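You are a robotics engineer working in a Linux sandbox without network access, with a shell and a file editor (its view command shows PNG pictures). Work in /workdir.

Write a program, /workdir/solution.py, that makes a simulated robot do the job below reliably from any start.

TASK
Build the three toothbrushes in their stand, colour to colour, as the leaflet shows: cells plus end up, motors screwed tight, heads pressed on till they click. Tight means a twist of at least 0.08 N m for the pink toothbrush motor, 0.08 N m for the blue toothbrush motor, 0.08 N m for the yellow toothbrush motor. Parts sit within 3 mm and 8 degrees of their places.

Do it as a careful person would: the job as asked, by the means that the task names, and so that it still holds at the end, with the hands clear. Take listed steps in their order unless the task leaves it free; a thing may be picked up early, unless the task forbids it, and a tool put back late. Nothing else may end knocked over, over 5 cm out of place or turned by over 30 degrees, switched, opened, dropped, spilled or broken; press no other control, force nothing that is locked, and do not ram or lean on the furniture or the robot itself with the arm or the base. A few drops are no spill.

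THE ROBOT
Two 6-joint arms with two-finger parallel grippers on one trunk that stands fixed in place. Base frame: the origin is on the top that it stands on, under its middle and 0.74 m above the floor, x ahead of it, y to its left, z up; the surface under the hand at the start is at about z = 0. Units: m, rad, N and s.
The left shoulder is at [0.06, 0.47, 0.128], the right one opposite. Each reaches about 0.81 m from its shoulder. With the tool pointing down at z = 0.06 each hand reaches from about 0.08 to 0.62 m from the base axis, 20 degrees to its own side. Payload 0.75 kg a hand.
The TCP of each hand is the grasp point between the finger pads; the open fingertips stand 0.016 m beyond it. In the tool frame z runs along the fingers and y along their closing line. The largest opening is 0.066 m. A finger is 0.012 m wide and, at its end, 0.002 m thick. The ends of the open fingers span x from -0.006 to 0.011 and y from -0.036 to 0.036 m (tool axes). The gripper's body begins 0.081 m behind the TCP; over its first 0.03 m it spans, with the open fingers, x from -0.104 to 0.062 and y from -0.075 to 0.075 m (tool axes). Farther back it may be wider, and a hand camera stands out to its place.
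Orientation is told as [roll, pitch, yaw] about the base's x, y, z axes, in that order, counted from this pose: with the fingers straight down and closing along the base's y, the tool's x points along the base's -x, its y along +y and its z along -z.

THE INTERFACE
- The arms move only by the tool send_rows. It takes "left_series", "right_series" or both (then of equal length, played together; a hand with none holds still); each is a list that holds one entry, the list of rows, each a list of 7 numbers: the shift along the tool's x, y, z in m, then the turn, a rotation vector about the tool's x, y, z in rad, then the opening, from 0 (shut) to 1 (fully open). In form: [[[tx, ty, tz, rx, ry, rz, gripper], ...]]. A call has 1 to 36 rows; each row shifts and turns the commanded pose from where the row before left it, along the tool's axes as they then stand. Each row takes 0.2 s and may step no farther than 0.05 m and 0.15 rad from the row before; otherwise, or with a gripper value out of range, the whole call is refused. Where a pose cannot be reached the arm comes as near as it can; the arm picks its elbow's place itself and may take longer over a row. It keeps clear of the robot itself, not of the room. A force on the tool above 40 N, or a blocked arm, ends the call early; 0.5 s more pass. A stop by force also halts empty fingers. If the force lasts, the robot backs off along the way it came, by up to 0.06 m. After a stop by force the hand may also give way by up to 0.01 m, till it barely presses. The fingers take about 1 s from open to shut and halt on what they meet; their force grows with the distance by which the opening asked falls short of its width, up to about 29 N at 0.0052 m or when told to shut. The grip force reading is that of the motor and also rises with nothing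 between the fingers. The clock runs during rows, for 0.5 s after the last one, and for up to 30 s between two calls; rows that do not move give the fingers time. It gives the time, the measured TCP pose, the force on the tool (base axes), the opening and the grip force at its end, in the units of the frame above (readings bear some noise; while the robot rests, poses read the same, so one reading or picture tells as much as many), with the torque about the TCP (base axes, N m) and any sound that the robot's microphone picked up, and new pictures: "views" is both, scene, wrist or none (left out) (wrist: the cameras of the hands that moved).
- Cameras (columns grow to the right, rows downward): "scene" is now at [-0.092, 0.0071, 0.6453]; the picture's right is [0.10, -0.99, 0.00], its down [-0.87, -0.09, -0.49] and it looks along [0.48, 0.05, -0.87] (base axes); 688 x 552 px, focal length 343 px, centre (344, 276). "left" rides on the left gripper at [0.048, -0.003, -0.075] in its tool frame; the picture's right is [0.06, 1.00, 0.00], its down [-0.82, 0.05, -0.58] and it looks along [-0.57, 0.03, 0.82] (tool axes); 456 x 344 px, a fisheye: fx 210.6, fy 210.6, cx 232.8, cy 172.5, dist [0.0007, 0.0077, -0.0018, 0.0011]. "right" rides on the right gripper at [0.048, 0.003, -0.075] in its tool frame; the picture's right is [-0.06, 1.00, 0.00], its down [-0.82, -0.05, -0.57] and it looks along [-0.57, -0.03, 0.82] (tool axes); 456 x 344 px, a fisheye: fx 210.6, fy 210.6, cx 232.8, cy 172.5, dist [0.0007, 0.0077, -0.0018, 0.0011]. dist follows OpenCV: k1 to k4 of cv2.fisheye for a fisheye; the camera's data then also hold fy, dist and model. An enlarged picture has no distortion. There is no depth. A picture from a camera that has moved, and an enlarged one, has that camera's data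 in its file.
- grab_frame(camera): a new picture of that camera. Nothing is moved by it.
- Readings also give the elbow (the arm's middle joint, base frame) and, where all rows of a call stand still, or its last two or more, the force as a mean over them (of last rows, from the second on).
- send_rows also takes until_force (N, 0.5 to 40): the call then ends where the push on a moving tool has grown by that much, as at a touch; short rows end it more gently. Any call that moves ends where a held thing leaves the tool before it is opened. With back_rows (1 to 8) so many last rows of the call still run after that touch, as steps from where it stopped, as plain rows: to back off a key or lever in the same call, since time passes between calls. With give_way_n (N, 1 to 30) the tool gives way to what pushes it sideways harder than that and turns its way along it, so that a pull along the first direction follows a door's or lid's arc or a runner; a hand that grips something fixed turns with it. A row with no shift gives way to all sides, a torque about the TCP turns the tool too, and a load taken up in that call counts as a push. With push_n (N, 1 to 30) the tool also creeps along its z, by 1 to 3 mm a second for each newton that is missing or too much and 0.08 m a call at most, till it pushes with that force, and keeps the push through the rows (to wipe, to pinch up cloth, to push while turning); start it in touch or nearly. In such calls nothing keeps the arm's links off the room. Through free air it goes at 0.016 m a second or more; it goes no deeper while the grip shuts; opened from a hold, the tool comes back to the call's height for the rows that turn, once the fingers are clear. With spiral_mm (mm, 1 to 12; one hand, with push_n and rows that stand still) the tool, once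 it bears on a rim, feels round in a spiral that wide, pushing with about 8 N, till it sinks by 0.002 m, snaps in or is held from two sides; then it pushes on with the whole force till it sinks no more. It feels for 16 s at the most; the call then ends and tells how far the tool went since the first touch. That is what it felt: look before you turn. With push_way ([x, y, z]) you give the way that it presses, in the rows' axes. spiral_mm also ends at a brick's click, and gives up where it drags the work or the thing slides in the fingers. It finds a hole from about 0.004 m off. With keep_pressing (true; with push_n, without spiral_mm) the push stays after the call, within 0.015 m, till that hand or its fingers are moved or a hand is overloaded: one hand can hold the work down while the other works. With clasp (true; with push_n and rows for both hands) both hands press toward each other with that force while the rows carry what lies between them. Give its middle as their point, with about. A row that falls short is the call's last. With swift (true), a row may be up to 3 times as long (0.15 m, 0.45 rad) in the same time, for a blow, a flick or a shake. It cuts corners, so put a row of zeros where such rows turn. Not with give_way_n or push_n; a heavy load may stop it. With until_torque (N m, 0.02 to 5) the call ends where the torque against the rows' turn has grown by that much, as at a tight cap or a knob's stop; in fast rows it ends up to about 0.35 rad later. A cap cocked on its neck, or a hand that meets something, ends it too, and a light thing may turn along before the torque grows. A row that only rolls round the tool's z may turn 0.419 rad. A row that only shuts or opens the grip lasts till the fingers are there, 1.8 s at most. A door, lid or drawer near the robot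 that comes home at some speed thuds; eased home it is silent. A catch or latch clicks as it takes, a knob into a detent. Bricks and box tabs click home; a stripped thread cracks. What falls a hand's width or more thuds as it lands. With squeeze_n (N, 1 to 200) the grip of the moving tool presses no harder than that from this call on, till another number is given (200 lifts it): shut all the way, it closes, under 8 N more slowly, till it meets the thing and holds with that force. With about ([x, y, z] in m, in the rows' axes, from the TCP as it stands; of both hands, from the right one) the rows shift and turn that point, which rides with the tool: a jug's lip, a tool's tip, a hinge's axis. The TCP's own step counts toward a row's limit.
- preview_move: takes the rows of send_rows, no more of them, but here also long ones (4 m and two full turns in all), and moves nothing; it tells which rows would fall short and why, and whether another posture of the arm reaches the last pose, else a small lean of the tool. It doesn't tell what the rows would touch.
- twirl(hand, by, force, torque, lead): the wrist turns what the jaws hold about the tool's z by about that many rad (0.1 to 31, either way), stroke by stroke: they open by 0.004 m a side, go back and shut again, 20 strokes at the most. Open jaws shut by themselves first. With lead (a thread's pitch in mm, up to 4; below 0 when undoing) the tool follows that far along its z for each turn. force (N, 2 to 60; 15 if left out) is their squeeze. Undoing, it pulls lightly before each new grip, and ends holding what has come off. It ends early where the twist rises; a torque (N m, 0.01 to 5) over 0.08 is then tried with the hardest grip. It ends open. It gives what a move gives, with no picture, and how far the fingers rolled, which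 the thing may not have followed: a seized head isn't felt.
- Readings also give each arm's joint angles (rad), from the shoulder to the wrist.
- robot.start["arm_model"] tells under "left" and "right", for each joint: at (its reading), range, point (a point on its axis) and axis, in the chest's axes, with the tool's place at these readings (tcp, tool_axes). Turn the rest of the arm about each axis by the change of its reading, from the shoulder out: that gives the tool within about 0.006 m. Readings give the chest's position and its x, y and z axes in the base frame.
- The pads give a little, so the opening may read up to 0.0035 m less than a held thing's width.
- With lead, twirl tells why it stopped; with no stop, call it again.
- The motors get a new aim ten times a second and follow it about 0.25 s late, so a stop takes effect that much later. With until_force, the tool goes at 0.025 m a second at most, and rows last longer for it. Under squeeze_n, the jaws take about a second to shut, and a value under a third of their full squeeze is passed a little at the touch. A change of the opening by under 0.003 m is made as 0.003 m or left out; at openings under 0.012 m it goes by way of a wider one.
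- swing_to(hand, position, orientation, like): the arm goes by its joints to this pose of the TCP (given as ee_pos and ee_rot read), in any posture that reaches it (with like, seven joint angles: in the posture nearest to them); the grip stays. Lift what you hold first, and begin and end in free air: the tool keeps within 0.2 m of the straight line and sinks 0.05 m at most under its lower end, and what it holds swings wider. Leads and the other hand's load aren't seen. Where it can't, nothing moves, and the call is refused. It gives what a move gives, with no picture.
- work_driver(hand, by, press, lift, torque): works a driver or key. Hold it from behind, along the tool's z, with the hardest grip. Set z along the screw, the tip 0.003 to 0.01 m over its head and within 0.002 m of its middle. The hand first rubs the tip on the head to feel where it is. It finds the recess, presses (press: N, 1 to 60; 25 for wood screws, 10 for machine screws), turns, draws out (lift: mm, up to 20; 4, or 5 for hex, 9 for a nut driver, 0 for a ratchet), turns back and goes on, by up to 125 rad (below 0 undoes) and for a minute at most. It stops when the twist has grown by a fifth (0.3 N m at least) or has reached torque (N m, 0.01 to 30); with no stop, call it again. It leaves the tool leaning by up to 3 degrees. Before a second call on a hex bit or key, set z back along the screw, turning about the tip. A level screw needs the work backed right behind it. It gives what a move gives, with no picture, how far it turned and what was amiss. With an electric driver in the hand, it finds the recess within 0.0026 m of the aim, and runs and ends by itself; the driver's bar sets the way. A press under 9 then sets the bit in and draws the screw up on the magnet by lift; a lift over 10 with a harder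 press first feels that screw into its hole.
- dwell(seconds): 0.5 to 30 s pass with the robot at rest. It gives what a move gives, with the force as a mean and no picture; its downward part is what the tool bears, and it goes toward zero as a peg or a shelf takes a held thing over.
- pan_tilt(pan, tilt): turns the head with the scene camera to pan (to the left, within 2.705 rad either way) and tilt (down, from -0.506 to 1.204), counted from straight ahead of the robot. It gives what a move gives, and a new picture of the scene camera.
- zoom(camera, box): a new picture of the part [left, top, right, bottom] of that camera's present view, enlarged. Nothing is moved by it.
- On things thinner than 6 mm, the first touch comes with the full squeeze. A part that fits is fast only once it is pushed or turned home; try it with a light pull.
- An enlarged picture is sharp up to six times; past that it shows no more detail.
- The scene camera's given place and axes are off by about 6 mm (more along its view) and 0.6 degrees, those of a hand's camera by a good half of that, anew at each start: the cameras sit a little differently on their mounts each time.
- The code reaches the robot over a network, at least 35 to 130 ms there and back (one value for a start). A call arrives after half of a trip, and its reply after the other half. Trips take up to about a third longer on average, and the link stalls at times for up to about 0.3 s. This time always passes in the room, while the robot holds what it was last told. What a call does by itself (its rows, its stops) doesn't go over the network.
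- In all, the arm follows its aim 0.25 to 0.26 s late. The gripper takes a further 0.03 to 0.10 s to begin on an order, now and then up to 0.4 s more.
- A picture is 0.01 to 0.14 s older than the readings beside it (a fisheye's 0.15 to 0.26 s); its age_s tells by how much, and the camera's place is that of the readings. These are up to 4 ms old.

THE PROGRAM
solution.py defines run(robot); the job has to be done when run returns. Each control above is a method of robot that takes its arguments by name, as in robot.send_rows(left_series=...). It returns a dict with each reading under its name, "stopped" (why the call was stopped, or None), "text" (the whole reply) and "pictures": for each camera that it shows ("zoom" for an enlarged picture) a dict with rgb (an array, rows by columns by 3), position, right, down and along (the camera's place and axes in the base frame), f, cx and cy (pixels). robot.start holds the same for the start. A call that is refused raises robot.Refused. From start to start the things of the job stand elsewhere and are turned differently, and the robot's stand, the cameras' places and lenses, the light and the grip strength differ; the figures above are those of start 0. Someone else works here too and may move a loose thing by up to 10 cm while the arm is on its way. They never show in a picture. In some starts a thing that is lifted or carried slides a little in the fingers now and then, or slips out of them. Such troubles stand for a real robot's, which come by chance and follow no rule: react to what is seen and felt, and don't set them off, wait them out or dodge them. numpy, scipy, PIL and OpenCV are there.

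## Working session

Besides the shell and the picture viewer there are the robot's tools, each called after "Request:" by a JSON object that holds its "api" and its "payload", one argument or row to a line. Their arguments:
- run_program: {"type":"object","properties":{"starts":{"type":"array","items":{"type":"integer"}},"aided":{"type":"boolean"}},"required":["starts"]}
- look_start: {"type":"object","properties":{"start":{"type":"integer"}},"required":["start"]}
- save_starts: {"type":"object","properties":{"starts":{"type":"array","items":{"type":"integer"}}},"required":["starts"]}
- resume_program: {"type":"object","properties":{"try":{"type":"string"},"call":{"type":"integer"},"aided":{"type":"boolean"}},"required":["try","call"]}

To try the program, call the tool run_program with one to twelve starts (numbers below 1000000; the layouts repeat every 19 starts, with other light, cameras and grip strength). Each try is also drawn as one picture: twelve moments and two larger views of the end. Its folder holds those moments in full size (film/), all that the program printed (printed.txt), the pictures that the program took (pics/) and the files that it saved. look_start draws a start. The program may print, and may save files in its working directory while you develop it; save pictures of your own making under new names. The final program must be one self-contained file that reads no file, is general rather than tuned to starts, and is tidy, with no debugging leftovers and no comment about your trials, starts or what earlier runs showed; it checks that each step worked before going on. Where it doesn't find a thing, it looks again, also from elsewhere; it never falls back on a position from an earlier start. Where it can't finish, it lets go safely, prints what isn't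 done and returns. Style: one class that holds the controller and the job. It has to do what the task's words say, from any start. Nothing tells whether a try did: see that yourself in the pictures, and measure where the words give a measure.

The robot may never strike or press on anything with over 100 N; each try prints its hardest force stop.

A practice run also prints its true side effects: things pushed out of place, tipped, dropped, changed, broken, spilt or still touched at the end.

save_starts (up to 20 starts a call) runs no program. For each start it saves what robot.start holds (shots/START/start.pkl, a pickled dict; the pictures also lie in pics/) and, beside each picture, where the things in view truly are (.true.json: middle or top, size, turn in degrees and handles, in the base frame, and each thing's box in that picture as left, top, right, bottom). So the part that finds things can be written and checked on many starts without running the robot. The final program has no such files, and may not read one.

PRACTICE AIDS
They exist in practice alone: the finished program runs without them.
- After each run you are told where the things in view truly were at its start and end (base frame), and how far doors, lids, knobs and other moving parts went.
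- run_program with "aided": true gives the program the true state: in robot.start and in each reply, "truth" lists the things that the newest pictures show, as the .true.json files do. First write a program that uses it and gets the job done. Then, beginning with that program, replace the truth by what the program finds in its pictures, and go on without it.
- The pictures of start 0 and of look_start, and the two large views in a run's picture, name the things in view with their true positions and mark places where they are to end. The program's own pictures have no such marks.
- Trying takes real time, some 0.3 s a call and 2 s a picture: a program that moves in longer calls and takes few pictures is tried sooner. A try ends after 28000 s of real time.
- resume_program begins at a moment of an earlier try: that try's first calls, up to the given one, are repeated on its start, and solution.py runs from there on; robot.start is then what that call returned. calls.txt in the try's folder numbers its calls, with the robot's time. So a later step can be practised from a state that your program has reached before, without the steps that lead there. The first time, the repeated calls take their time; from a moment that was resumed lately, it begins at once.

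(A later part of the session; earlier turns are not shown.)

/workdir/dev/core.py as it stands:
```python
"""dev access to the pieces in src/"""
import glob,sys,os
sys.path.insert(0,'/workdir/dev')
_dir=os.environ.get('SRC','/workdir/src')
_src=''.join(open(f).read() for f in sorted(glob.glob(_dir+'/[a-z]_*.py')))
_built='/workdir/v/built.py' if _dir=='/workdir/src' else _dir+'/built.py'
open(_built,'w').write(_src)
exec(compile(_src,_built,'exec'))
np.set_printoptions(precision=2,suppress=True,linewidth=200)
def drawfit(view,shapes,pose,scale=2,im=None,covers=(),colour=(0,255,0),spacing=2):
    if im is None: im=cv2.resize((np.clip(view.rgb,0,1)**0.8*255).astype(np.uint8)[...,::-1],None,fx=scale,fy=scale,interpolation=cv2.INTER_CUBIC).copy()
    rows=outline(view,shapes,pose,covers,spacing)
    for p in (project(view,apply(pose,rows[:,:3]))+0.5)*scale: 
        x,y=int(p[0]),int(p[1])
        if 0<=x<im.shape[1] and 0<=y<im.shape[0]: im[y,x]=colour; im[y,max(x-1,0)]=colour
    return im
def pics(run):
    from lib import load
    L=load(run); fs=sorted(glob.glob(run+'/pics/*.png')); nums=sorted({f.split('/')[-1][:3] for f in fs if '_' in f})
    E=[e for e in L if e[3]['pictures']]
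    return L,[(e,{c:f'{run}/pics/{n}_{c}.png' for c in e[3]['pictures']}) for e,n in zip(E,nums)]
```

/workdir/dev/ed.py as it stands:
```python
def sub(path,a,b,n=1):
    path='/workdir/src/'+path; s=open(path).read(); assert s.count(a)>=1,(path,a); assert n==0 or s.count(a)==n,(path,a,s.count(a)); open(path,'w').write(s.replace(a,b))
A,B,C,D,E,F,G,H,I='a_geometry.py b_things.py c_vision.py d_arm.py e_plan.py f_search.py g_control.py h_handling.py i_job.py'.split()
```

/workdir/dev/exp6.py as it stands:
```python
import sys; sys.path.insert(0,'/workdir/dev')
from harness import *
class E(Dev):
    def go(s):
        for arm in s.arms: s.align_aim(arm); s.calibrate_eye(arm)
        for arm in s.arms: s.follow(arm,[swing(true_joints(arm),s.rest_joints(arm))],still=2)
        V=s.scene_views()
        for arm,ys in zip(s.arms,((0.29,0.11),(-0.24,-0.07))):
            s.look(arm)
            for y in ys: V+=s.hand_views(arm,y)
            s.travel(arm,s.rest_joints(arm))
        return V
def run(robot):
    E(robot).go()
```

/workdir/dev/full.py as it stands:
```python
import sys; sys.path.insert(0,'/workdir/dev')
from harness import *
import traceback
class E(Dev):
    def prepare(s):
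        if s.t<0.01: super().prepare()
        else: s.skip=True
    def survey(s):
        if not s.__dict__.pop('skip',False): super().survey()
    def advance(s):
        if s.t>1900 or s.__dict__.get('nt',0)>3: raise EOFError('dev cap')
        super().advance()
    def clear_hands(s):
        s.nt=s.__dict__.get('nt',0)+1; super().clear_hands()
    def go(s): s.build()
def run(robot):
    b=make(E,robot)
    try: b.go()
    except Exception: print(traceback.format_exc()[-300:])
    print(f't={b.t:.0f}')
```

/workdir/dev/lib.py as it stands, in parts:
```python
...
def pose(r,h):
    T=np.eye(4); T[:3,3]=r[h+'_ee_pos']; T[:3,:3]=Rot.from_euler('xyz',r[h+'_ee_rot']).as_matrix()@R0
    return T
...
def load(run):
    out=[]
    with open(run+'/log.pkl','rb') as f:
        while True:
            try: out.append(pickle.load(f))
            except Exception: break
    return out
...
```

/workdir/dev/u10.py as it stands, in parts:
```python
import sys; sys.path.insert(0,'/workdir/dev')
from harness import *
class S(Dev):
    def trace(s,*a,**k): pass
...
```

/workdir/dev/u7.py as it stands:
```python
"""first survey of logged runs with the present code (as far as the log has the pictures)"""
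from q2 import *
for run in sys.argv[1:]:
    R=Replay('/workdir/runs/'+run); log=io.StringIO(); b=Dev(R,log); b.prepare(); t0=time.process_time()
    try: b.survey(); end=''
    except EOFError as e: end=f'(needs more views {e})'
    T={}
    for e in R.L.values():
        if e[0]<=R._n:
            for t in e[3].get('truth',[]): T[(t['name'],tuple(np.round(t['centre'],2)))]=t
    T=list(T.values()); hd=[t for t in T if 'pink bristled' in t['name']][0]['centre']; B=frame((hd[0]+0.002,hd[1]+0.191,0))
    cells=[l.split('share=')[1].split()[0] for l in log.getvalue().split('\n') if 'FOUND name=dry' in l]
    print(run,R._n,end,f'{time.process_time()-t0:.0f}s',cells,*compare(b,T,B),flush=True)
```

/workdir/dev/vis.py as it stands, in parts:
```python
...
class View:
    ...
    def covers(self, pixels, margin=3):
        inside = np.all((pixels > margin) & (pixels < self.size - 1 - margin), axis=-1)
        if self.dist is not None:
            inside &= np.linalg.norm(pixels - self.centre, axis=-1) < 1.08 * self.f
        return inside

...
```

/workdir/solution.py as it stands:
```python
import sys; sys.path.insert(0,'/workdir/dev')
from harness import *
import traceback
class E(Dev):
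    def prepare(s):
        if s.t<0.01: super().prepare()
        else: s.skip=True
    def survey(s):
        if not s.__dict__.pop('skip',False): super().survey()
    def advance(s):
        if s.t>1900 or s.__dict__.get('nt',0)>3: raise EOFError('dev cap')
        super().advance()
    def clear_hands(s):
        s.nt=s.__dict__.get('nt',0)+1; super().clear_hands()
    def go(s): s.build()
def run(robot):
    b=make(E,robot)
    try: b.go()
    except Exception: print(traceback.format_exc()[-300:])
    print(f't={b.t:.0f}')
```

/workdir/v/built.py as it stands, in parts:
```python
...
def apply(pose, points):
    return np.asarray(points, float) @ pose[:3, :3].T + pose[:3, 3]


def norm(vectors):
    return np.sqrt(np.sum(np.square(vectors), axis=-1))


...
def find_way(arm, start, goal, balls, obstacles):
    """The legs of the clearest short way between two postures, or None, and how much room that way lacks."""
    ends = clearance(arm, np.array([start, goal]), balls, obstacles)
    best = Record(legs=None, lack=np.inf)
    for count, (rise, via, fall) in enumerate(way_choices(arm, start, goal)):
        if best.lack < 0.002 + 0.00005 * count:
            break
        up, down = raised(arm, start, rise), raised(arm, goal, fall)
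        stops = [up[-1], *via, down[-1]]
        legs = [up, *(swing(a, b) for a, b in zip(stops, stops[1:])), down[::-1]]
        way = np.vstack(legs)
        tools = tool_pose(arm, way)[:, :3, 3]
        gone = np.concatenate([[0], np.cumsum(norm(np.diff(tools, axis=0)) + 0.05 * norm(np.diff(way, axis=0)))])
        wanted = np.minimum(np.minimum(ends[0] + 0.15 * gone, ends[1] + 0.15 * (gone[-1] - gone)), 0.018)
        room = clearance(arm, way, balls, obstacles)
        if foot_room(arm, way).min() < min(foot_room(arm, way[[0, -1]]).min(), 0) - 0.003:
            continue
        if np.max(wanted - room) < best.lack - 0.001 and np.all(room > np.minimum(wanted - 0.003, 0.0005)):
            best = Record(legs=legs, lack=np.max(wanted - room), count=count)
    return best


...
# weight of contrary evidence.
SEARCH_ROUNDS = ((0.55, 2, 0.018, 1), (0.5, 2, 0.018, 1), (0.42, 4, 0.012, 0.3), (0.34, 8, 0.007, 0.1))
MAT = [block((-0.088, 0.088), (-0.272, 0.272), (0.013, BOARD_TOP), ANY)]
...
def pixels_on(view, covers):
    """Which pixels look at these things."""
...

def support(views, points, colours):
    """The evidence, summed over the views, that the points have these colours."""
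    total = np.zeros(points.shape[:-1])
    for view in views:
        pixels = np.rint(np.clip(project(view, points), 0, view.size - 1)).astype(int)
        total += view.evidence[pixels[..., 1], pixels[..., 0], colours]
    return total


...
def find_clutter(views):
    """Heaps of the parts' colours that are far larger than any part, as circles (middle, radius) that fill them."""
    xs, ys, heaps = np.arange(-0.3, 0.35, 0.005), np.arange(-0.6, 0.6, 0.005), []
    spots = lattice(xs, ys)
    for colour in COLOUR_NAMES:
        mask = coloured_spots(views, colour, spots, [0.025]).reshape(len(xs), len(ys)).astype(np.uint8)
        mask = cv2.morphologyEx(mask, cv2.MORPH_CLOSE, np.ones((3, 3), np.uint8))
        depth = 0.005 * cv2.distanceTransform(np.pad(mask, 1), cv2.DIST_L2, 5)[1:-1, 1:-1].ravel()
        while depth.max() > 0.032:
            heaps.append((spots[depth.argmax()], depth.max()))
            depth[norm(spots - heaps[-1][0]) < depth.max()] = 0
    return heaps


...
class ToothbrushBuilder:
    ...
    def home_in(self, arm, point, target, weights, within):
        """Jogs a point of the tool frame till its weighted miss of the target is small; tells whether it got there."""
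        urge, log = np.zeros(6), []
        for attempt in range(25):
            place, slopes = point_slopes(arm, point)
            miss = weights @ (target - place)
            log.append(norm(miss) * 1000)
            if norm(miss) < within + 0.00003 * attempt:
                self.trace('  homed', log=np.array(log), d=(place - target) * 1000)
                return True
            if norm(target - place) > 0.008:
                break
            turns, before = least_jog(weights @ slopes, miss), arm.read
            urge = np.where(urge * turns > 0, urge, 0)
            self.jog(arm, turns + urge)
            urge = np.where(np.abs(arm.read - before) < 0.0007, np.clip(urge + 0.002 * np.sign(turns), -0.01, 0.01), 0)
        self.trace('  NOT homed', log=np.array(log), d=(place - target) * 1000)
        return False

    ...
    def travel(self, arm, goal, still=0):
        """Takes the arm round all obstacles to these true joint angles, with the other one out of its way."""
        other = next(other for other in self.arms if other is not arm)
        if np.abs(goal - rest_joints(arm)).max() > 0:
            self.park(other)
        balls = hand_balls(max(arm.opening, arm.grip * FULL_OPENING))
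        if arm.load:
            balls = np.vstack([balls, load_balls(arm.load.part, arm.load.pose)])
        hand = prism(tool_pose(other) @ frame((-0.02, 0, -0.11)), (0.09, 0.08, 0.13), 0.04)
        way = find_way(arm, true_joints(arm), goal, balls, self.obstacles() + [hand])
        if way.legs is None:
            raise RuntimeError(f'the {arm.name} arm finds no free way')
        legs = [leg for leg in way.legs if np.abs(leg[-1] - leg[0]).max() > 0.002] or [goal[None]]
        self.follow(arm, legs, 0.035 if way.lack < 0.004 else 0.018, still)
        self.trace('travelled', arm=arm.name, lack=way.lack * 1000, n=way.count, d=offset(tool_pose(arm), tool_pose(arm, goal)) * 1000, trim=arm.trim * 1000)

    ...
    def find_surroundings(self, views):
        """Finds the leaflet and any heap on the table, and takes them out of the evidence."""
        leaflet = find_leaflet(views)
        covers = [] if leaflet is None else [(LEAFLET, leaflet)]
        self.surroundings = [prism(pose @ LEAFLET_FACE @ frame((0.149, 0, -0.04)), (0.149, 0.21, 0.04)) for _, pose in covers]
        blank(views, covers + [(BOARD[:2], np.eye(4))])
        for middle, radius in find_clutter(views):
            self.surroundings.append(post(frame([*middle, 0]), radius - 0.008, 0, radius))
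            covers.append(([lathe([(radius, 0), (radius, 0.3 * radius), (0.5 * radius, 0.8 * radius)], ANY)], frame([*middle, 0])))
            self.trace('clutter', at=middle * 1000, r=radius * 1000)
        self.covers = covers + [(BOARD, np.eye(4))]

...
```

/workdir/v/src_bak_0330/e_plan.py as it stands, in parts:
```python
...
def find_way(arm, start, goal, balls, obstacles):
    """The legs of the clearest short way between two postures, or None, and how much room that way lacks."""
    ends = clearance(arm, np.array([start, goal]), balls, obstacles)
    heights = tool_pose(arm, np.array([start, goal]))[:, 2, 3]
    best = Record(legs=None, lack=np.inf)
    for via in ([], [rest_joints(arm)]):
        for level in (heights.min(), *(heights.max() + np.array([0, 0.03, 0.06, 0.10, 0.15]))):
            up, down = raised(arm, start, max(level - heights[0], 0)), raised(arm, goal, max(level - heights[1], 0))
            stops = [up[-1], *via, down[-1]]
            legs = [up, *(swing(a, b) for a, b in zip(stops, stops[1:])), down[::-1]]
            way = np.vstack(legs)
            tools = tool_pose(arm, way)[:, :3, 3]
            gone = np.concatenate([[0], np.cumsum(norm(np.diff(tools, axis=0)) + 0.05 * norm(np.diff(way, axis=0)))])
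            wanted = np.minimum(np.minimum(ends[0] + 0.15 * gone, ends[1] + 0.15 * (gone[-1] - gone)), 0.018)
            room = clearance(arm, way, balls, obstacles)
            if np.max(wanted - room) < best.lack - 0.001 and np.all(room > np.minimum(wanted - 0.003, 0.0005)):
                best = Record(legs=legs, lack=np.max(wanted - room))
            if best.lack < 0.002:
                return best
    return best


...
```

View /workdir/v/a.png

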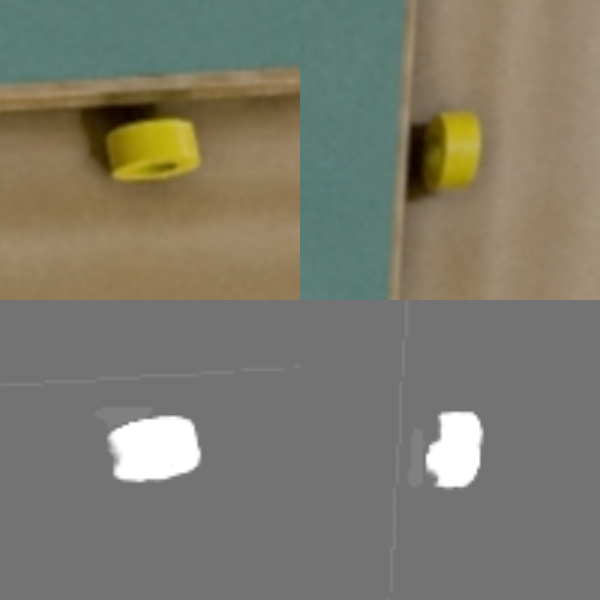

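```bash
cd /workdir; export OMP_NUM_THREADS=1; cat > /tmp/e.py <<'E'
import sys; sys.path.insert(0,'/workdir/dev')
from ed import *
sub(F,"(0.42, 4, 0.012, 0.3), (0.34, 8, 0.007, 0.1))","(0.42, 4, 0.018, 0.3), (0.34, 8, 0.007, 0.1))")
sub(F,'''def support(views''','''def blank_patches(views, covers, colour):
    """Takes each patch of this colour that reaches onto these things out of the evidence."""
    for view in views:
        _, patches = cv2.connectedComponents((view.evidence[..., colour] > 0.2).astype(np.uint8))
        view.evidence[np.isin(patches, patches[pixels_on(view, covers) & (patches > 0)])] = 0


def support(views''')
sub(F,"as circles (middle, radius) that fill them","as circles (middle, radius, colour) that fill them")
sub(F,"heaps.append((spots[depth.argmax()], depth.max()))","heaps.append((spots[depth.argmax()], depth.max(), colour))")
sub(G,"for middle, radius in find_clutter(views):","for middle, radius, colour in find_clutter(views):")
sub(G,"""            self.trace('clutter'""","""            blank_patches(views, covers[-1:], colour)
            self.trace('clutter'""")
E
python3 /tmp/e.py; (python3 dev/u7.py 029_start27 029_start32 029_start36 029_start20 029_start23 029_start25 029_start26 029_start29 > /tmp/a.txt 2>&1 ; python3 dev/q2.py 0 1 2 3 4 5 6 7 8 >> /tmp/a.txt 2>&1) & python3 dev/u7.py 029_start35 029_start24 029_start30 029_start33; python3 dev/q2.py 9 10 11 12 13 14 15 16 17 18; wait; cat /tmp/a.txt; grep -h FOUND v/q2_*.txt | grep "least=0.[34]" | cut -c1-100
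```

```text
029_start35 34  16s ['0.821', '0.815', '0.802']
029_start24 58  46s ['0.771', '0.653', '0.524', '0.763', '0.625', '0.518']
029_start30 34  15s ['0.745', '0.733', '0.642'] blue motor:d[ 1. -1. -4.] tilt0 spin0
029_start33 34  13s ['0.816', '0.789', '0.795']
9 0.7s 14.8s blue handle:d[-2. -1.  2.] tilt1 spin0
10 0.9s 18.4s
11 0.6s 15.1s blue handle:d[-3. -3.  5.] tilt2 spin0 blue motor:d[-2. -0.  2.] tilt-1 spin0
12 0.6s 13.4s dry cell:d[-1. -1.  2.] tilt2 spin0
13 0.6s 14.3s blue handle:d[-1. -1.  0.] tilt1 spin22
14 0.7s 13.0s blue handle:d[-3. -2.  3.] tilt1 spin0 pink motor:d[-3.  2.  2.] tilt-0 spin0 yellow motor:d[-2.  2.  2.] tilt-0 spin0
15 0.6s 20.0s pink handle:d[ 0. -0.  0.] tilt0 spin72
16 0.7s 17.4s pink motor:d[-4.  2.  1.] tilt-0 spin0
17 0.8s 14.4s blue handle:d[ 0. -1. -0.] tilt1 spin-59
18 0.8s 13.5s
029_start27 34  14s ['0.828', '0.815', '0.745']
029_start32 34  15s ['0.787', '0.749', '0.779']
029_start36 34  16s ['0.738', '0.677', '0.663']
029_start20 34  16s ['0.885', '0.755', '0.755']
029_start23 34  14s ['0.827', '0.726', '0.666']
029_start25 34  15s ['0.784', '0.754', '0.71']
029_start26 34  14s ['0.864', '0.838', '0.803']
029_start29 34  14s ['0.713', '0.731', '0.741']
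0 0.7s 13.4s blue handle:d[-4. -3.  3.] tilt-4 spin0 pink motor:d[-3.  2.  1.] tilt1 spin0
1 0.8s 12.0s
2 0.7s 13.1s
3 0.7s 11.5s yellow motor:d[ 1. -1. -2.] tilt0 spin0 pink ring:d[ 0. -0.  0.] tilt8 spin0 blue ring:d[ 1. -1. -0.] tilt6 spin0
4 0.6s 12.2s pink handle:d[ 0. -0. -0.] tilt0 spin50
5 0.6s 14.0s pink motor:d[-0.  1.  3.] tilt1 spin0
6 0.8s 23.5s
7 0.7s 16.4s pink handle:d[-0. -0. -1.] tilt0 spin-50 pink motor:d[-2.  1. -1.] tilt-6 spin0
8 0.8s 13.4s pink motor:d[ 0.  0. -3.] tilt-2 spin0
   0.0 #0 FOUND name=blue handle hits=80.1 share=0.443 least=0.42
   0.0 #0 FOUND name=blue handle hits=60.2 share=0.378 least=0.34
   0.0 #0 FOUND name=dry cell hits=53.1 share=0.405 least=0.34
   0.0 #0 FOUND name=pink head hits=185 share=0.5 least=0.42
   0.0 #0 FOUND name=yellow head hits=166 share=0.485 least=0.42
   0.0 #0 FOUND name=blue head hits=89.3 share=0.475 least=0.42
```

```bash
cd /workdir; export OMP_NUM_THREADS=1; cat dev/mock.py; (timeout 560 python3 dev/mock.py full 6 0 2 3 > /tmp/m1.txt 2>&1 &); timeout 560 python3 dev/mock.py full 11 5 8 9 > /tmp/m2.txt 2>&1; sleep 5; cut -c1-220 /tmp/m1.txt /tmp/m2.txt | tail -40
```

```text
"""logic test without the simulator: perfect arms, fits that return their start"""
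import sys; sys.path.insert(0,'/workdir/dev')
import core,harness,io,importlib
from harness import *
from q2 import survey_run
class Mock:
    mock=True
    class Refused(Exception): pass
    def __init__(s,k):
        s.R=Replay(survey_run(k)); s.start=s.R.start; s.T={h:tool_reading(s.start,h) for h in('left','right')}; s.op={'left':.066,'right':.066}; s.t=1; s._n=0; s.b=None; s.pics=0; s.tw=0
    def reply(s,**x):
        r=dict(dict(t=s.t,stopped=None,text='',pictures={}),**x); s._n+=1
        for h,T in s.T.items():
            a=[a for a in s.b.arms if a.name==h][0] if s.b else None
            if a:
                q=solve_joints(a,T); T=links(a,q-lead(a,q-lead(a,q))).tool
                if a.load and a.load.part.kind=='head' and abs(a.load.part.form.home-foot_height(a))<.007 and abs(foot_slopes(a)[0][1])<.07: r['heard']='snap'
            r[h+'_ee_pos']=T[:3,3]; r[h+'_ee_rot']=Rotation.from_matrix(T[:3,:3]@TOOL_DOWN).as_euler('xyz'); r[h+'_opening']=s.op[h]; r[h+'_contact_force']=[0,0,0]; r[h+'_ft_torque']=[0,0,0]
        return r
    def send_rows(s,**kw):
        for h in s.T:
            for row in kw.get(h+'_series',[[]])[0]:
                if norm(np.array(row[:3]))>.05 or norm(np.array(row[3:6]))>.15 or not 0<=row[6]<=1: raise s.Refused(str(row))
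                s.T[h]=s.T[h]@frame(row[:3],rotation(row[3:6])); s.op[h]=row[6]*.066 or s.b.mw-.0015; s.t+=.2
        s.t+=.6; return s.reply()
    def swing_to(s,hand,position,orientation): s.T[hand]=frame(position,Rotation.from_euler('xyz',orientation).as_matrix()@TOOL_DOWN); return s.reply()
    def preview_move(s,**kw):
        (k,(rows,)),=kw.items(); h=k.split('_')[0]; T=s.T[h]
        for r in rows: T=T@frame(r[:3],rotation(r[3:6]))
        sh=np.array([0.06,0.47 if h=='left' else -0.47,0.128-0.075])
        g=min(norm(apply(T,p)-sh)-r for p,r in (((0,.039,-.057),.148),((0,-.039,-.057),.148),((-.13,.038,-.134),.093),((-.13,-.038,-.134),.093),((-.005,0,-.117),.173)))
        return {h+" hand would fall short":"row 6 (short)"} if g<0 else {}
    def dwell(s,seconds): return s.reply()
    def twirl(s,**kw): s.t+=50; s.tw+=1; return s.reply(**{'fingers rolled':9,'stopped':None if s.tw%3 else 'the twist'})
    def grab_frame(s,camera): s.pics+=1; return dict(pictures={camera:s.start['pictures'][camera]})
    def zoom(s,camera,box): s.pics+=1; return dict(pictures={'zoom':s.start['pictures'][camera]})
def fakefit(views,shapes,start,spread,*a,**k): return Record(pose=start.copy(),information=np.zeros((6,6)),hits=100,share=.9,expected=110,middle=start[:3,3])
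core.fit=fakefit; core.stem_saturations=lambda *a:np.zeros(0)
mod=importlib.import_module(sys.argv[1])
class M(mod.E):
    def take(s,m): s.mw=m.width; return super().take(m)
    def trace(s,label,views=None,shapes=None,pose=None,true=None,**kw): super().trace(label,**kw)
    def survey(s): pass
    def attempt(s,*a):
        ok=super().attempt(*a)
        if not ok: raise SystemError('trouble')
        return ok
def mock(k):
    R=Mock(k); st=pickle.load(open(f'state_{k}.pkl','rb')); b=M(R,open(f'mock_{k}.txt','w')); R.b=b; t0=time.process_time()
    b.surroundings=st['surroundings']; b.covers=st['covers']; b.only=k%3
    for a,o in zip(b.arms,st['arms']): a.base,a.errors,a.spread=o.base,o.errors,o.spread
    for p,o in zip(b.parts,st['parts']): p.pose=o.pose
    try: b.go()
    except SystemError: pass
    except Exception as e: import traceback; print(traceback.format_exc()[-700:])
    L=open(f'mock_{k}.txt').read().split('\n'); C=[float(l.split('cost=')[1].split()[0]) for l in L if ' MOVE ' in l]
    print(k,f't={R.t:.0f} calls={R._n} pics={R.pics} cpu={time.process_time()-t0:.0f} done={sum(p.done for p in b.parts)} moves={len(C)} worst={np.sort(C)[-4:]}',flush=True)
os.chdir('/workdir/v')
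for k in map(int,sys.argv[2:]): mock(k)
All three toothbrushes are built.
6 t=1015 calls=390 pics=142 cpu=117 done=15 moves=18 worst=[1.76 5.65 5.65 6.36]
All three toothbrushes are built.
0 t=993 calls=367 pics=130 cpu=109 done=15 moves=16 worst=[2.5  2.75 3.11 3.86]
All three toothbrushes are built.
2 t=949 calls=360 pics=130 cpu=106 done=15 moves=16 worst=[1.51 1.7  2.35 3.49]
All three toothbrushes are built.
3 t=941 calls=348 pics=124 cpu=91 done=15 moves=15 worst=[1.63 2.01 2.16 2.66]
All three toothbrushes are built.
11 t=997 calls=378 pics=136 cpu=116 done=15 moves=17 worst=[3.01 3.12 4.42 7.04]
All three toothbrushes are built.
5 t=952 calls=358 pics=130 cpu=103 done=15 moves=16 worst=[1.67 1.77 2.28 5.72]
All three toothbrushes are built.
8 t=925 calls=356 pics=130 cpu=94 done=15 moves=16 worst=[1.74 1.76 2.82 5.48]
All three toothbrushes are built.
9 t=980 calls=373 pics=136 cpu=129 done=15 moves=17 worst=[2.47 2.65 3.76 4.7 ]
```

```bash
cd /workdir; ls runs/029_start32; cat > dev/ends.py <<'E'
"""last truth of each part in aided runs: offsets from their places"""
import sys; sys.path.insert(0,'/workdir/dev')
from harness import *
for run in sorted(glob.glob(f'/workdir/runs/{sys.argv[1]}_*')):
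    T={}
    for e in load(run):
        for t in e[3].get('truth',[]): T[t['name']]=t
    print(run.split('/')[-1],'  '.join(c[0]+': '+' '.join(f"{k[0:2]} {T[n]['yaw']:.0f}/{T[n].get('tilt')}" for k in('handle','head') for n in T if n.startswith(c) and n.endswith(k)) for c in('pink','blue','yellow')))
E
python3 dev/ends.py 029; python3 dev/ends.py 027; grep -n "head" runs/029_start32/trace.txt | cut -c1-230 | tail -30
```

```text
calls.txt
ck
f001_refit.jpg
f002_load.jpg
f003_refit.jpg
f004_refit.jpg
f005_load.jpg
f006_refit.jpg
f007_refit.jpg
f008_load.jpg
f009_refit.jpg
f010_refit.jpg
f011_load.jpg
f012_stack.jpg
f013_refit.jpg
f014_refit.jpg
f015_load.jpg
f016_stack.jpg
f017_refit.jpg
f018_refit.jpg
f019_load.jpg
f020_stack.jpg
f021_refit.jpg
f022_refit.jpg
f023_load.jpg
f024_stack.jpg
f025_load.jpg
f026_  pulled.jpg
f027_refit.jpg
f028_refit.jpg
f029_refit.jpg
f030_refit.jpg
f031_refit.jpg
f032_refit.jpg
f033_refit.jpg
f034_load.jpg
f035_stack.jpg
f036_load.jpg
f037_  pulled.jpg
f038_refit.jpg
f039_refit.jpg
f040_refit.jpg
f041_refit.jpg
f042_refit.jpg
f043_refit.jpg
f044_refit.jpg
f045_load.jpg
f046_stack.jpg
f047_load.jpg
f048_  pulled.jpg
f049_refit.jpg
f050_refit.jpg
f051_refit.jpg
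f052_refit.jpg
f053_refit.jpg
f054_refit.jpg
f055_refit.jpg
f056_load.jpg
f057_stack.jpg
f058_refit.jpg
f059_refit.jpg
f060_load.jpg
f061_stack.jpg
f062_refit.jpg
f063_refit.jpg
f064_load.jpg
f065_stack.jpg
f066_refit.jpg
f067_refit.jpg
f068_load.jpg
f069_stack.jpg
f070_refit.jpg
f071_refit.jpg
f072_load.jpg
f073_stack.jpg
f074_refit.jpg
f075_refit.jpg
f076_load.jpg
f077_load.jpg
f078_stack.jpg
f079_refit.jpg
film
film.png
log.pkl
moves.pkl
pics
printed.txt
solution.py
trace.txt
029_start20 p: ha -93/0 he -91/0  b: ha -92/0 he -92/0  y: ha 88/0 he -91/0
029_start23 p: ha -91/0 he -90/0  b: ha -92/0 he -92/1  y: ha -92/0 he -89/0
029_start24 p: ha 88/0 he -92/0  b: ha 87/0 he -92/0  y: ha -93/0 he -90/0
029_start25 p: ha 89/0 he -90/0  b: ha -93/0 he -90/0  y: ha 88/0 he -90/0
029_start26 p: ha -92/0 he -92/0  b: ha -93/0 he -88/0  y: ha -90/0 he -90/0
029_start27 p: ha -93/0 he -92/0  b: ha 88/0 he -93/0  y: ha 88/0 he -92/1
029_start29 p: ha -93/0 he -92/0  b: ha 87/0 he -92/0  y: ha 88/0 he -90/0
029_start30 p: ha -91/0 he -90/0  b: ha 88/0 he -90/0  y: ha -92/0 he -90/0
029_start32 p: ha 87/0 he -98/0  b: ha -93/0 he -93/0  y: ha -92/0 he -91/0
029_start33 p: ha -92/0 he -91/0  b: ha -93/0 he -91/1  y: ha 88/0 he -90/0
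029_start35 p: ha -93/0 he -92/1  b: ha 87/0 he -92/0  y: ha -92/0 he -92/1
029_start36 p: ha -92/0 he -92/1  b: ha 87/0 he -92/0  y: ha 88/0 he -90/1
027_start0 p: ha -93/0 he -90/0  b: ha 86/0 he -90/0  y: ha -92/0 he -90/0
027_start1 p: ha -90/0 he -90/0  b: ha -90/0 he -90/0  y: ha 90/0 he -90/0
027_start11 p: ha -90/0 he -90/0  b: ha 90/0 he -90/0  y: ha -90/0 he -90/0
027_start12 p: ha 88/0 he -92/0  b: ha -92/0 he -93/0  y: ha 89/0 he -94/0
027_start13 p: ha 90/0 he -90/0  b: ha -90/0 he -90/0  y: ha -90/0 he -90/0
027_start15 p: ha -93/0 he -93/0  b: ha 88/0 he -93/0  y: ha -93/0 he -92/1
027_start17 p: ha -93/0 he -90/0  b: ha 88/0 he -90/0  y: ha 87/0 he -90/0
027_start18 p: ha -91/0 he -93/1  b: ha -92/0 he -93/0  y: ha 88/0 he -91/1
027_start2 p: ha -92/0 he -92/0  b: ha 89/0 he -91/0  y: ha -91/0 he -91/1
027_start4 p: ha -91/0 he -90/0  b: ha -90/0 he -90/0  y: ha -93/0 he -90/0
027_start5 p: ha -73/102 he -90/0  b: ha -94/0 he -90/0  y: ha -90/0 he -90/0
027_start6 p: ha 87/0 he -90/0  b: ha -92/0 he -90/0  y: ha 87/0 he -90/0
20:  28.4 #34 FOUND name=pink head hits=294 share=0.743 least=0.55
25:  28.4 #34 FOUND name=blue head hits=177 share=0.71 least=0.55
26:  28.4 #34 FOUND name=yellow head hits=204 share=0.621 least=0.55
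396:1020.8 #493 MOVE part=blue head arm=right cost=0.515 lean=12 w=14 pocket=1 goal=[  0.    0.  155.5]
399:1025.2 #496 refit part=blue head hits=222 share=0.678 d=[-0.3  0.3 -0.   1.9 -0.1 -6.7] mid=[   0.2 -246.9   51.7] spin=1.18 tilt=0.683 true=[  -2. -247.   52.]y-90.0t0 pic=67
407:1038.7 #506 load part=blue head hits=192 share=0.684 d=[-0.4 -0.  -0.3  5.8 -6.1  2.2] mid=[ -2.8  -1.6 217.8] spin=-1.95 tilt=1.52 true=[ -7.  -2. 218.]y-94.0t2 pic=68
424:1053.9 #524 refit part=blue head hits=221 share=0.679 d=[  1.4   0.7  -0.5  -5.    9.3 -34.2] mid=[  1.7   0.9 192.5] spin=-1.96 tilt=0.607 true=[ -2.   0. 193.]y-94.0t0 pic=70
426:1055.3 #525 MOVE part=yellow head arm=right cost=0.916 lean=12 w=14 pocket=2 goal=[  0.  -62.  155.5]
429:1065.4 #529 refit part=yellow head hits=165 share=0.73 d=[ -0.1  -0.3  -0.    0.2  -0.  -13.9] mid=[   0.3 -135.3   51.8] spin=-0.177 tilt=0.538 true=[  -2. -135.   52.]y-90.0t0 pic=71
437:1079.4 #541 load part=yellow head hits=178 share=0.534 d=[ 0.3 -0.   0.  -4.3  6.7  2.8] mid=[ -0.6 -64.5 218.3] spin=-2.2 tilt=1.64 true=[ -4. -64. 219.]y-92.0t2 pic=72
453:1092.0 #556 refit part=yellow head hits=162 share=0.693 d=[  0.6   0.3   0.3  -2.1   4.3 -24.9] mid=[  0.8 -61.6 193.3] spin=-1.43 tilt=0.276 true=[ -2. -62. 193.]y-92.0t0 pic=74
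455:1093.4 #557 MOVE part=pink head arm=left cost=1.26 lean=36 w=14 pocket=0 goal=[  0.   62.  155.5]
459:1105.8 #561 refit part=pink head hits=197 share=0.669 d=[ 0.1  0.2  0.  -0.6  0.5  7.8] mid=[   0.5 -190.8   51.9] spin=0.963 tilt=0.484 true=[  -2. -191.   52.]y-90.0t0 pic=75
467:1136.3 #577 load part=pink head hits=92.2 share=0.401 d=[ 0.3  0.  -0.5 54.4  2.7 41.9] mid=[  0.   66.3 216.5] spin=-6.04 tilt=2.3 true=[ -4.  65. 217.]y-98.0t2 pic=76
468:1136.3 #577 load part=pink head hits=91.7 share=0.395 d=[ 0.3  0.  -0.5 53.9  3.3 41. ] mid=[  0.   66.3 216.5] spin=-5.98 tilt=2.3 true=[ -4.  65. 217.]y-98.0t2 pic=77
484:1153.0 #597 refit part=pink head hits=185 share=0.631 d=[   0.8    1.1   -0.2   -5.4    4.3 -115.8] mid=[  1.   63.3 192.8] spin=-6.63 tilt=0.397 true=[ -2.  62. 193.]y-98.0t0 pic=79
```

```bash
cd /workdir; sed -n 455,486p runs/029_start32/trace.txt | cut -c1-220; cat > /tmp/t.py <<'E'
import sys; sys.path.insert(0,'/workdir/dev')
from harness import *
for e in load('/workdir/runs/029_start32'):
    if 560<e[0]<600:
        r=e[3]; print(e[0],e[1],np.array(r.get('left_ee_rot',0))*57.3,r.get('left_opening'),[(t['yaw'],t['tilt']) for t in r.get('truth',[]) if 'pink bristled' in t['name']])
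E
python3 /tmp/t.py
```

```text
1093.4 #557 MOVE part=pink head arm=left cost=1.26 lean=36 w=14 pocket=0 goal=[  0.   62.  155.5]
1099.6 #558 travelled arm=right lack=0.32 n=0 d=[ 0.1 -0.2  0.7 -3.4 -1.6  2.2] trim=[ 0.2  2.5 -0.8  1.7  0.4 -1.5]
1105.8 #559 travelled arm=left lack=-1.88 n=1 d=[ 0.8  0.2 -1.1  4.2 -4.9 -1.9] trim=[ 0.6  1.   0.4  0.3  1.1 -2.3]
1105.8 #561 look arm=left hits=89.1 share=0.594 d=[-0.3 -0.3  0.   0.3  7.5 -2.6] n=150
1105.8 #561 refit part=pink head hits=197 share=0.669 d=[ 0.1  0.2  0.  -0.6  0.5  7.8] mid=[   0.5 -190.8   51.9] spin=0.963 tilt=0.484 true=[  -2. -191.   52.]y-90.0t0 pic=75
1105.8 #561   rerated costs=[2.8 2.9] change=[ 0.1  0.2  0.  -0.6  0.5  7.8]
1111.2 #566   homed log=[1.2 1.5 1.2 0.6] d=[ 0.5 -0.1  1.2]
1113.4 #567   near d=[-0.2  0.1  0.4  0.7 -1.6 -3.4] op=30.4
1115.1 #569   homed log=[1.7 0.2] d=[-0.1  0.3  0.2]
1117.0 #571   shut op=12.5 d=[-1.8  0.7 -2.1  1.3  5.9 -5.4]
1136.3 #575 travelled arm=left lack=5.15 n=17 d=[ 0.6  1.  -1.7  3.8  5.7 -4.5] trim=[ 3.  -0.3  3.5 -0.3  1.7  3. ]
1136.3 #577 look arm=left hits=70.2 share=0.825 d=[ 0.5 -0.4  0.3 -3.4 -0.6 -1.6] n=85
1136.3 #577 load part=pink head hits=92.2 share=0.401 d=[ 0.3  0.  -0.5 54.4  2.7 41.9] mid=[  0.   66.3 216.5] spin=-6.04 tilt=2.3 true=[ -4.  65. 217.]y-98.0t2 pic=76
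1136.3 #577 load part=pink head hits=91.7 share=0.395 d=[ 0.3  0.  -0.5 53.9  3.3 41. ] mid=[  0.   66.3 216.5] spin=-5.98 tilt=2.3 true=[ -4.  65. 217.]y-98.0t2 pic=77
1136.3 #577 stack top=pink ring hits=54.2 share=0.596 at=[  1.1  62.9 155.2] axis=[2.8 2.3] pic=78
1136.3 #577   room room=[2.2] slack=[0.4]
1141.4 #583   homed log=[0.6 1.1 0.7 0.6 0.9 0.5] d=[0.5 0.1 0.7]
1142.2 #584   sunk at=[  2.   62.7 164.7] F=[-0.1  1.2  1.1]
1143.0 #585   lower f=3 d=[ 0.5  0.3 11.9] F=[ 0.1 -3.8  2.9] click=False
1143.8 #586   lower f=3 d=[-0.2 -0.1  9.6] F=[0.1 0.4 4.1] click=False
1144.6 #587   lower f=3 d=[-0.3 -0.6  8.8] F=[ 0.8 -0.4  7. ] click=False
1145.4 #588   lower f=3 d=[ 0.9 -0.7  8.6] F=[-0.4  1.1  7.3] click=False
1146.2 #589   lower f=6 d=[ 0.3 -1.4  7.8] F=[ 0.5 -1.1 11.2] click=False
1147.2 #590   lower f=6 d=[ 0.9 -0.6  7.4] F=[ 0.4 -0.8 10.7] click=False
1148.0 #591   lower f=9 d=[ 1.  -1.1  6.9] F=[-0.3  1.  12.2] click=False
1148.8 #592 EXTRA x={'stopped': None, 'heard': 'snap'}
1148.8 #592   lower f=12 d=[0.4 0.5 2.9] F=[ 0.2 -1.3 12.4] click=True
1150.5 #594   opened d=[ 0.6  0.1  0.3  1.  -3.8 -1.3] foot=[  1.4  63.  154.5]
1153.0 #597 look arm=left hits=87.1 share=0.751 d=[-0.1 -0.1 -0.  -1.6 -1.1 -1.7] n=116
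1153.0 #597 refit part=pink head hits=185 share=0.631 d=[   0.8    1.1   -0.2   -5.4    4.3 -115.8] mid=[  1.   63.3 192.8] spin=-6.63 tilt=0.397 true=[ -2.  62. 193.]y-98.0t0 pic=79
1156.5 #598 travelled arm=left lack=-3.7 n=0 d=[-1.5 -0.7 -0.6 -4.3  3.7  0. ] trim=[1.6 0.8 1.6 0.1 1.4 2. ]
561 zoom 0.0 None [(-90.0, 0)]
562 send_rows [ -2.292  -33.0048 -21.4875] 0.0304 [(-90.0, 0)]
563 send_rows [ -2.5785 -33.0048 -21.3729] 0.0304 [(-90.0, 0)]
564 send_rows [ -1.8909 -32.7756 -21.7167] 0.0304 [(-90.0, 0)]
565 send_rows [ -1.8909 -32.8329 -21.8886] 0.0304 [(-90.0, 0)]
566 send_rows [ -1.4325 -33.1194 -22.1178] 0.0304 [(-90.0, 0)]
567 send_rows [ -2.5212 -32.8902 -21.4875] 0.0304 [(-90.0, 0)]
568 send_rows [ -2.4066 -32.7183 -21.4875] 0.0304 [(-90.0, 0)]
569 send_rows [ -2.9223 -32.4891 -21.3156] 0.0304 [(-90.0, 0)]
570 send_rows [ -2.8077 -32.4891 -21.3156] 0.0304 [(-90.0, 0)]
571 send_rows [ -2.6931 -32.4891 -21.4875] 0.0125 [(-95.0, 1)]
572 send_rows [ -2.8077 -32.6037 -21.4875] 0.0125 [(-95.0, 1)]
573 send_rows [-39.0786 -39.1932   2.4066] 0.0125 [(-94.0, 31)]
574 send_rows [ -4.4121 -33.6924 -23.4357] 0.0125 [(-98.0, 2)]
575 send_rows [ -4.1256 -33.5778 -23.6076] 0.0125 [(-98.0, 2)]
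576 grab_frame 0.0 None [(-98.0, 2)]
577 zoom 0.0 None [(-98.0, 2)]
578 send_rows [ -3.2088 -33.6351 -23.8941] 0.0125 [(-98.0, 1)]
579 send_rows [ -2.8077 -33.9216 -24.1233] 0.0125 [(-98.0, 1)]
580 send_rows [ -2.9223 -33.9216 -24.0087] 0.0125 [(-98.0, 1)]
581 send_rows [ -3.6099 -33.6924 -23.493 ] 0.0125 [(-98.0, 2)]
582 send_rows [ -3.7818 -33.807  -23.2638] 0.0125 [(-98.0, 2)]
583 send_rows [ -3.7245 -33.6924 -23.3784] 0.0125 [(-98.0, 2)]
584 send_rows [ -2.5212 -33.0048 -23.7795] 0.0125 [(-98.0, 0)]
585 send_rows [ -2.6931 -33.2913 -24.1233] 0.0125 [(-98.0, 1)]
586 send_rows [ -2.9796 -33.234  -23.8368] 0.0125 [(-98.0, 1)]
587 send_rows [ -2.865  -33.1194 -23.8941] 0.0125 [(-98.0, 1)]
588 send_rows [ -2.6931 -33.2913 -24.0087] 0.0125 [(-98.0, 1)]
589 send_rows [ -2.9223 -33.2913 -24.0087] 0.0125 [(-98.0, 1)]
590 send_rows [ -2.5212 -33.6351 -24.0087] 0.0125 [(-98.0, 1)]
591 send_rows [ -2.5785 -33.5778 -24.1806] 0.0125 [(-98.0, 1)]
592 send_rows [ -2.4066 -33.234  -24.1233] 0.0125 [(-98.0, 1)]
593 send_rows [ -2.5785 -33.234  -23.9514] 0.0125 [(-98.0, 1)]
594 send_rows [ -2.4066 -33.4059 -24.1233] 0.0296 [(-98.0, 0)]
595 send_rows [ -2.1774 -33.0048 -24.8109] 0.0296 [(-98.0, 0)]
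596 grab_frame 0.0 None [(-98.0, 0)]
597 zoom 0.0 None [(-98.0, 0)]
598 send_rows [ -2.9796   6.4176 -58.7325] 0.0296 [(-98.0, 0)]
```

```bash
cd /workdir; export OMP_NUM_THREADS=1; cat > /tmp/e.py <<'E'
import sys; sys.path.insert(0,'/workdir/dev')
from ed import *
sub(G,"urge, log = np.zeros(6), []","urge = np.zeros(6)")
sub(G,"            log.append(norm(miss) * 1000)\n","")
sub(G,"self.trace('  homed', log=np.array(log),","self.trace('  homed', n=attempt,")
sub(G,"self.trace('  NOT homed', log=np.array(log),","self.trace('  NOT homed', n=attempt,")
sub(E,"lack=np.max(wanted - room), count=count)","lack=np.max(wanted - room))")
sub(G," n=way.count,","")
E
python3 /tmp/e.py; cat > dev/make.py <<'E'
"""builds the tidy single file v/final.py from src/"""
import ast,glob,collections
src=''.join(open(f).read() for f in sorted(glob.glob('/workdir/src/[a-z]_*.py')))
lines=src.split('\n'); drop=set()
for n in ast.walk(ast.parse(src)):
    if isinstance(n,ast.Expr) and isinstance(n.value,ast.Call) and isinstance(n.value.func,ast.Attribute) and n.value.func.attr=='trace' and getattr(n.value.func.value,'id','')=='self':
        drop|=set(range(n.lineno-1,n.end_lineno))
out='\n'.join(l for i,l in enumerate(lines) if i not in drop)
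open('/workdir/v/final.py','w').write(out); tree=ast.parse(out)
used=collections.Counter(n.id if isinstance(n,ast.Name) else n.attr for n in ast.walk(tree) if isinstance(n,(ast.Name,ast.Attribute)) and isinstance(n.ctx,ast.Load))
for n in ast.walk(tree):
    if isinstance(n,ast.FunctionDef):
        if not used[n.name] and n.name not in('run','__init__'): print('unused function',n.name)
        loads={m.id for m in ast.walk(n) if isinstance(m,ast.Name) and isinstance(m.ctx,ast.Load)}
        for v in {m.id for m in ast.walk(n) if isinstance(m,ast.Name) and isinstance(m.ctx,ast.Store)}|{a.arg for a in n.args.args}:
            if v not in loads and v not in('_','self'): print('unused local',n.name,v)
for n in tree.body:
    if isinstance(n,ast.Assign):
        for m in ast.walk(n):
            if isinstance(m,ast.Name) and isinstance(m.ctx,ast.Store) and not used[m.id]: print('unused constant',m.id)
for n in ast.walk(tree):
    if isinstance(n,ast.Call) and getattr(n.func,'id','')=='Record':
        for k in n.keywords:
            if not used[k.arg]: print('unused field',k.arg)
L=out.split('\n'); print(len(L),'lines; over 120:',sum(len(l)>120 for l in L),'over 130:',sum(len(l)>130 for l in L),'max',max(map(len,L)))
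E
python3 dev/make.py; python3 dev/mock.py full 1 | tail -1; cp dev/full.py solution.py; rm -rf v/src_030; cp -r src v/src_030
```

```text
unused local line_up foot
2003 lines; over 120: 43 over 130: 4 max 133
1 t=1055 calls=388 pics=136 cpu=218 done=15 moves=19 worst=[4.66 6.81 7.25 7.67]
```

```bash
cd /workdir; grep " MOVE " v/mock_1.txt | cut -c1-150; echo; grep " MOVE " runs/029_start20/trace.txt | cut -c1-150; cat > /tmp/t.py <<'E'
import sys; sys.path.insert(0,'/workdir/dev')
from harness import *
st=pickle.load(open('/workdir/v/state_1.pkl','rb'))
for p in st['parts']: print(p.name,apply(p.pose,p.form.length/2*Z)*1000,p.pose[:3,2])
E
python3 /tmp/t.py
```

```text
   8.0 #5 MOVE part=pink handle arm=left cost=0.0113 lean=0 w=26 pocket=0 goal=[ 0. 62. 26.]
  27.8 #23 MOVE part=yellow motor arm=right cost=3.01 lean=90 w=25 pocket=None goal=[-131.  -171.    12.6]
  61.6 #40 MOVE part=yellow handle arm=left cost=0.0357 lean=0 w=26 pocket=2 goal=[  0. -62.  26.]
  87.0 #59 MOVE part=blue handle arm=left cost=0.491 lean=24 w=26 pocket=1 goal=[ 0.  0. 26.]
 109.6 #77 MOVE part=dry cell arm=left cost=0.478 lean=0 w=14 pocket=2 goal=[  0. -62.  60.]
 132.4 #96 MOVE part=dry cell arm=left cost=4.66 lean=47 w=14 pocket=0 goal=[ 0. 62. 60.]
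 172.8 #117 MOVE part=dry cell arm=left cost=6.81 lean=120 w=14 pocket=None goal=[-142.3  102.3    7. ]
 172.8 #118 MOVE part=dry cell arm=left cost=7.25 lean=120 w=14 pocket=None goal=[-142.3  102.3    7. ]
 172.8 #119 MOVE part=dry cell arm=left cost=7.67 lean=120 w=14 pocket=None goal=[-175.  160.    7.]
 194.6 #134 MOVE part=dry cell arm=left cost=3.03 lean=47 w=14 pocket=1 goal=[ 0.  0. 60.]
 224.4 #154 MOVE part=pink motor arm=right cost=1.27 lean=58 w=25 pocket=0 goal=[ 0. 62. 94.]
 436.2 #195 MOVE part=blue motor arm=left cost=1.82 lean=72 w=25 pocket=1 goal=[ 0.  0. 94.]
 641.4 #235 MOVE part=yellow motor arm=right cost=1.09 lean=58 w=25 pocket=2 goal=[  0. -62.  94.]
 852.8 #277 MOVE part=blue ring arm=right cost=1.13 lean=12 w=18 pocket=1 goal=[  0.   0. 149.]
 879.6 #295 MOVE part=pink ring arm=left cost=1.17 lean=6 w=18 pocket=0 goal=[  0.  62. 149.]
 929.8 #316 MOVE part=yellow ring arm=right cost=2.66 lean=6 w=18 pocket=2 goal=[  0. -62. 149.]
 959.6 #334 MOVE part=blue head arm=right cost=0.697 lean=24 w=14 pocket=1 goal=[  0.    0.  155.5]
 982.6 #351 MOVE part=yellow head arm=right cost=1.56 lean=12 w=14 pocket=2 goal=[  0.  -62.  155.5]
1011.2 #369 MOVE part=pink head arm=left cost=1.05 lean=24 w=14 pocket=0 goal=[  0.   62.  155.5]

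  45.1 #35 MOVE part=pink handle arm=left cost=0.0119 lean=0 w=26 pocket=0 goal=[ 0. 62. 26.]
  86.6 #62 MOVE part=yellow handle arm=left cost=0.0361 lean=0 w=26 pocket=2 goal=[  0. -62.  26.]
 134.2 #100 MOVE part=blue handle arm=left cost=0.308 lean=24 w=26 pocket=1 goal=[ 0.  0. 26.]
 189.4 #135 MOVE part=dry cell arm=left cost=0.489 lean=12 w=14 pocket=1 goal=[ 0.  0. 60.]
 230.2 #163 MOVE part=dry cell arm=left cost=4.26 lean=72 w=14 pocket=None goal=[-66.  40.  14.]
 258.8 #168 MOVE part=dry cell arm=left cost=5.29 lean=105 w=14 pocket=None goal=[-175.   80.    7.]
 306.5 #190 MOVE part=dry cell arm=left cost=3.54 lean=72 w=14 pocket=None goal=[-66.  80.  14.]
 353.6 #218 MOVE part=dry cell arm=left cost=0.303 lean=0 w=14 pocket=2 goal=[  0. -62.  60.]
 399.0 #253 MOVE part=dry cell arm=left cost=7.52 lean=120 w=14 pocket=None goal=[-142.3  102.3    7. ]
 405.0 #255 MOVE part=dry cell arm=left cost=8.22 lean=120 w=14 pocket=None goal=[-135.  120.    7.]
 411.0 #257 MOVE part=dry cell arm=left cost=8.24 lean=120 w=14 pocket=None goal=[-142.3  102.3    7. ]
 429.7 #270 MOVE part=dry cell arm=left cost=8.86 lean=120 w=14 pocket=None goal=[-135.  120.    7.]
 493.1 #315 MOVE part=yellow motor arm=right cost=3.24 lean=90 w=25 pocket=None goal=[-119.  -200.    12.6]
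 534.6 #344 MOVE part=dry cell arm=left cost=9.11 lean=105 w=14 pocket=None goal=[-135.  120.    7.]
 570.7 #373 MOVE part=dry cell arm=left cost=3.26 lean=58 w=14 pocket=0 goal=[ 0. 62. 60.]
 618.4 #408 MOVE part=pink motor arm=right cost=1.19 lean=58 w=25 pocket=0 goal=[ 0. 62. 94.]
 815.9 #482 MOVE part=blue motor arm=left cost=1.98 lean=72 w=25 pocket=1 goal=[ 0.  0. 94.]
1030.8 #564 MOVE part=yellow motor arm=right cost=1.19 lean=58 w=25 pocket=2 goal=[  0. -62.  94.]
1296.9 #644 MOVE part=blue ring arm=right cost=1.36 lean=12 w=18 pocket=1 goal=[  0.   0. 149.]
1340.4 #674 MOVE part=pink ring arm=left cost=2.02 lean=0 w=18 pocket=0 goal=[  0.  62. 149.]
1386.7 #704 MOVE part=yellow ring arm=right cost=3.37 lean=0 w=18 pocket=2 goal=[  0. -62. 149.]
1424.2 #733 MOVE part=blue head arm=right cost=0.675 lean=24 w=14 pocket=1 goal=[  0.    0.  155.5]
1459.3 #765 MOVE part=yellow head arm=right cost=1.63 lean=12 w=14 pocket=2 goal=[  0.  -62.  155.5]
1494.7 #797 MOVE part=pink head arm=left cost=0.636 lean=24 w=14 pocket=0 goal=[  0.   62.  155.5]
pink handle [ 59.8748 190.7771  49.6013] [0.0037 0.0038 1.    ]
blue handle [145.6752 244.682   36.1689] [-0.0038 -0.0044  1.    ]
yellow handle [59.0388 77.9723 49.4672] [0.0005 0.0001 1.    ]
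dry cell [ -8.1949 197.7503  39.3104] [-0.0026 -0.0029  1.    ]
dry cell [-18.1799 309.745    7.6747] [-0.0194  0.9993 -0.033 ]
dry cell [-125.0353   36.4179    7.0168] [-0.9997 -0.0225 -0.0122]
pink motor [  79.6179 -291.5888   21.9107] [0.4239 0.8771 0.226 ]
blue motor [ 69.7813 -92.6795  27.5741] [-0.5029  0.8638  0.0318]
yellow motor [ 83.6781 -42.6531  28.2734] [ 0.5919 -0.8055 -0.0308]
pink ring [-88.8793 -77.9096  18.2177] [-0.0008 -0.0017  1.    ]
blue ring [ -47.9245 -223.8205   18.3167] [ 0.0001 -0.0003  1.    ]
yellow ring [ 105.0531 -237.7895    4.1412] [0.0009 0.     1.    ]
pink head [   0.425  -191.0342   52.1913] [ 0.0068 -0.0004  1.    ]
blue head [   0.3705 -246.8988   51.6035] [0.0016 0.0031 1.    ]
yellow head [   0.3011 -134.9959   52.0546] [ 0.0073 -0.0033  1.    ]
```

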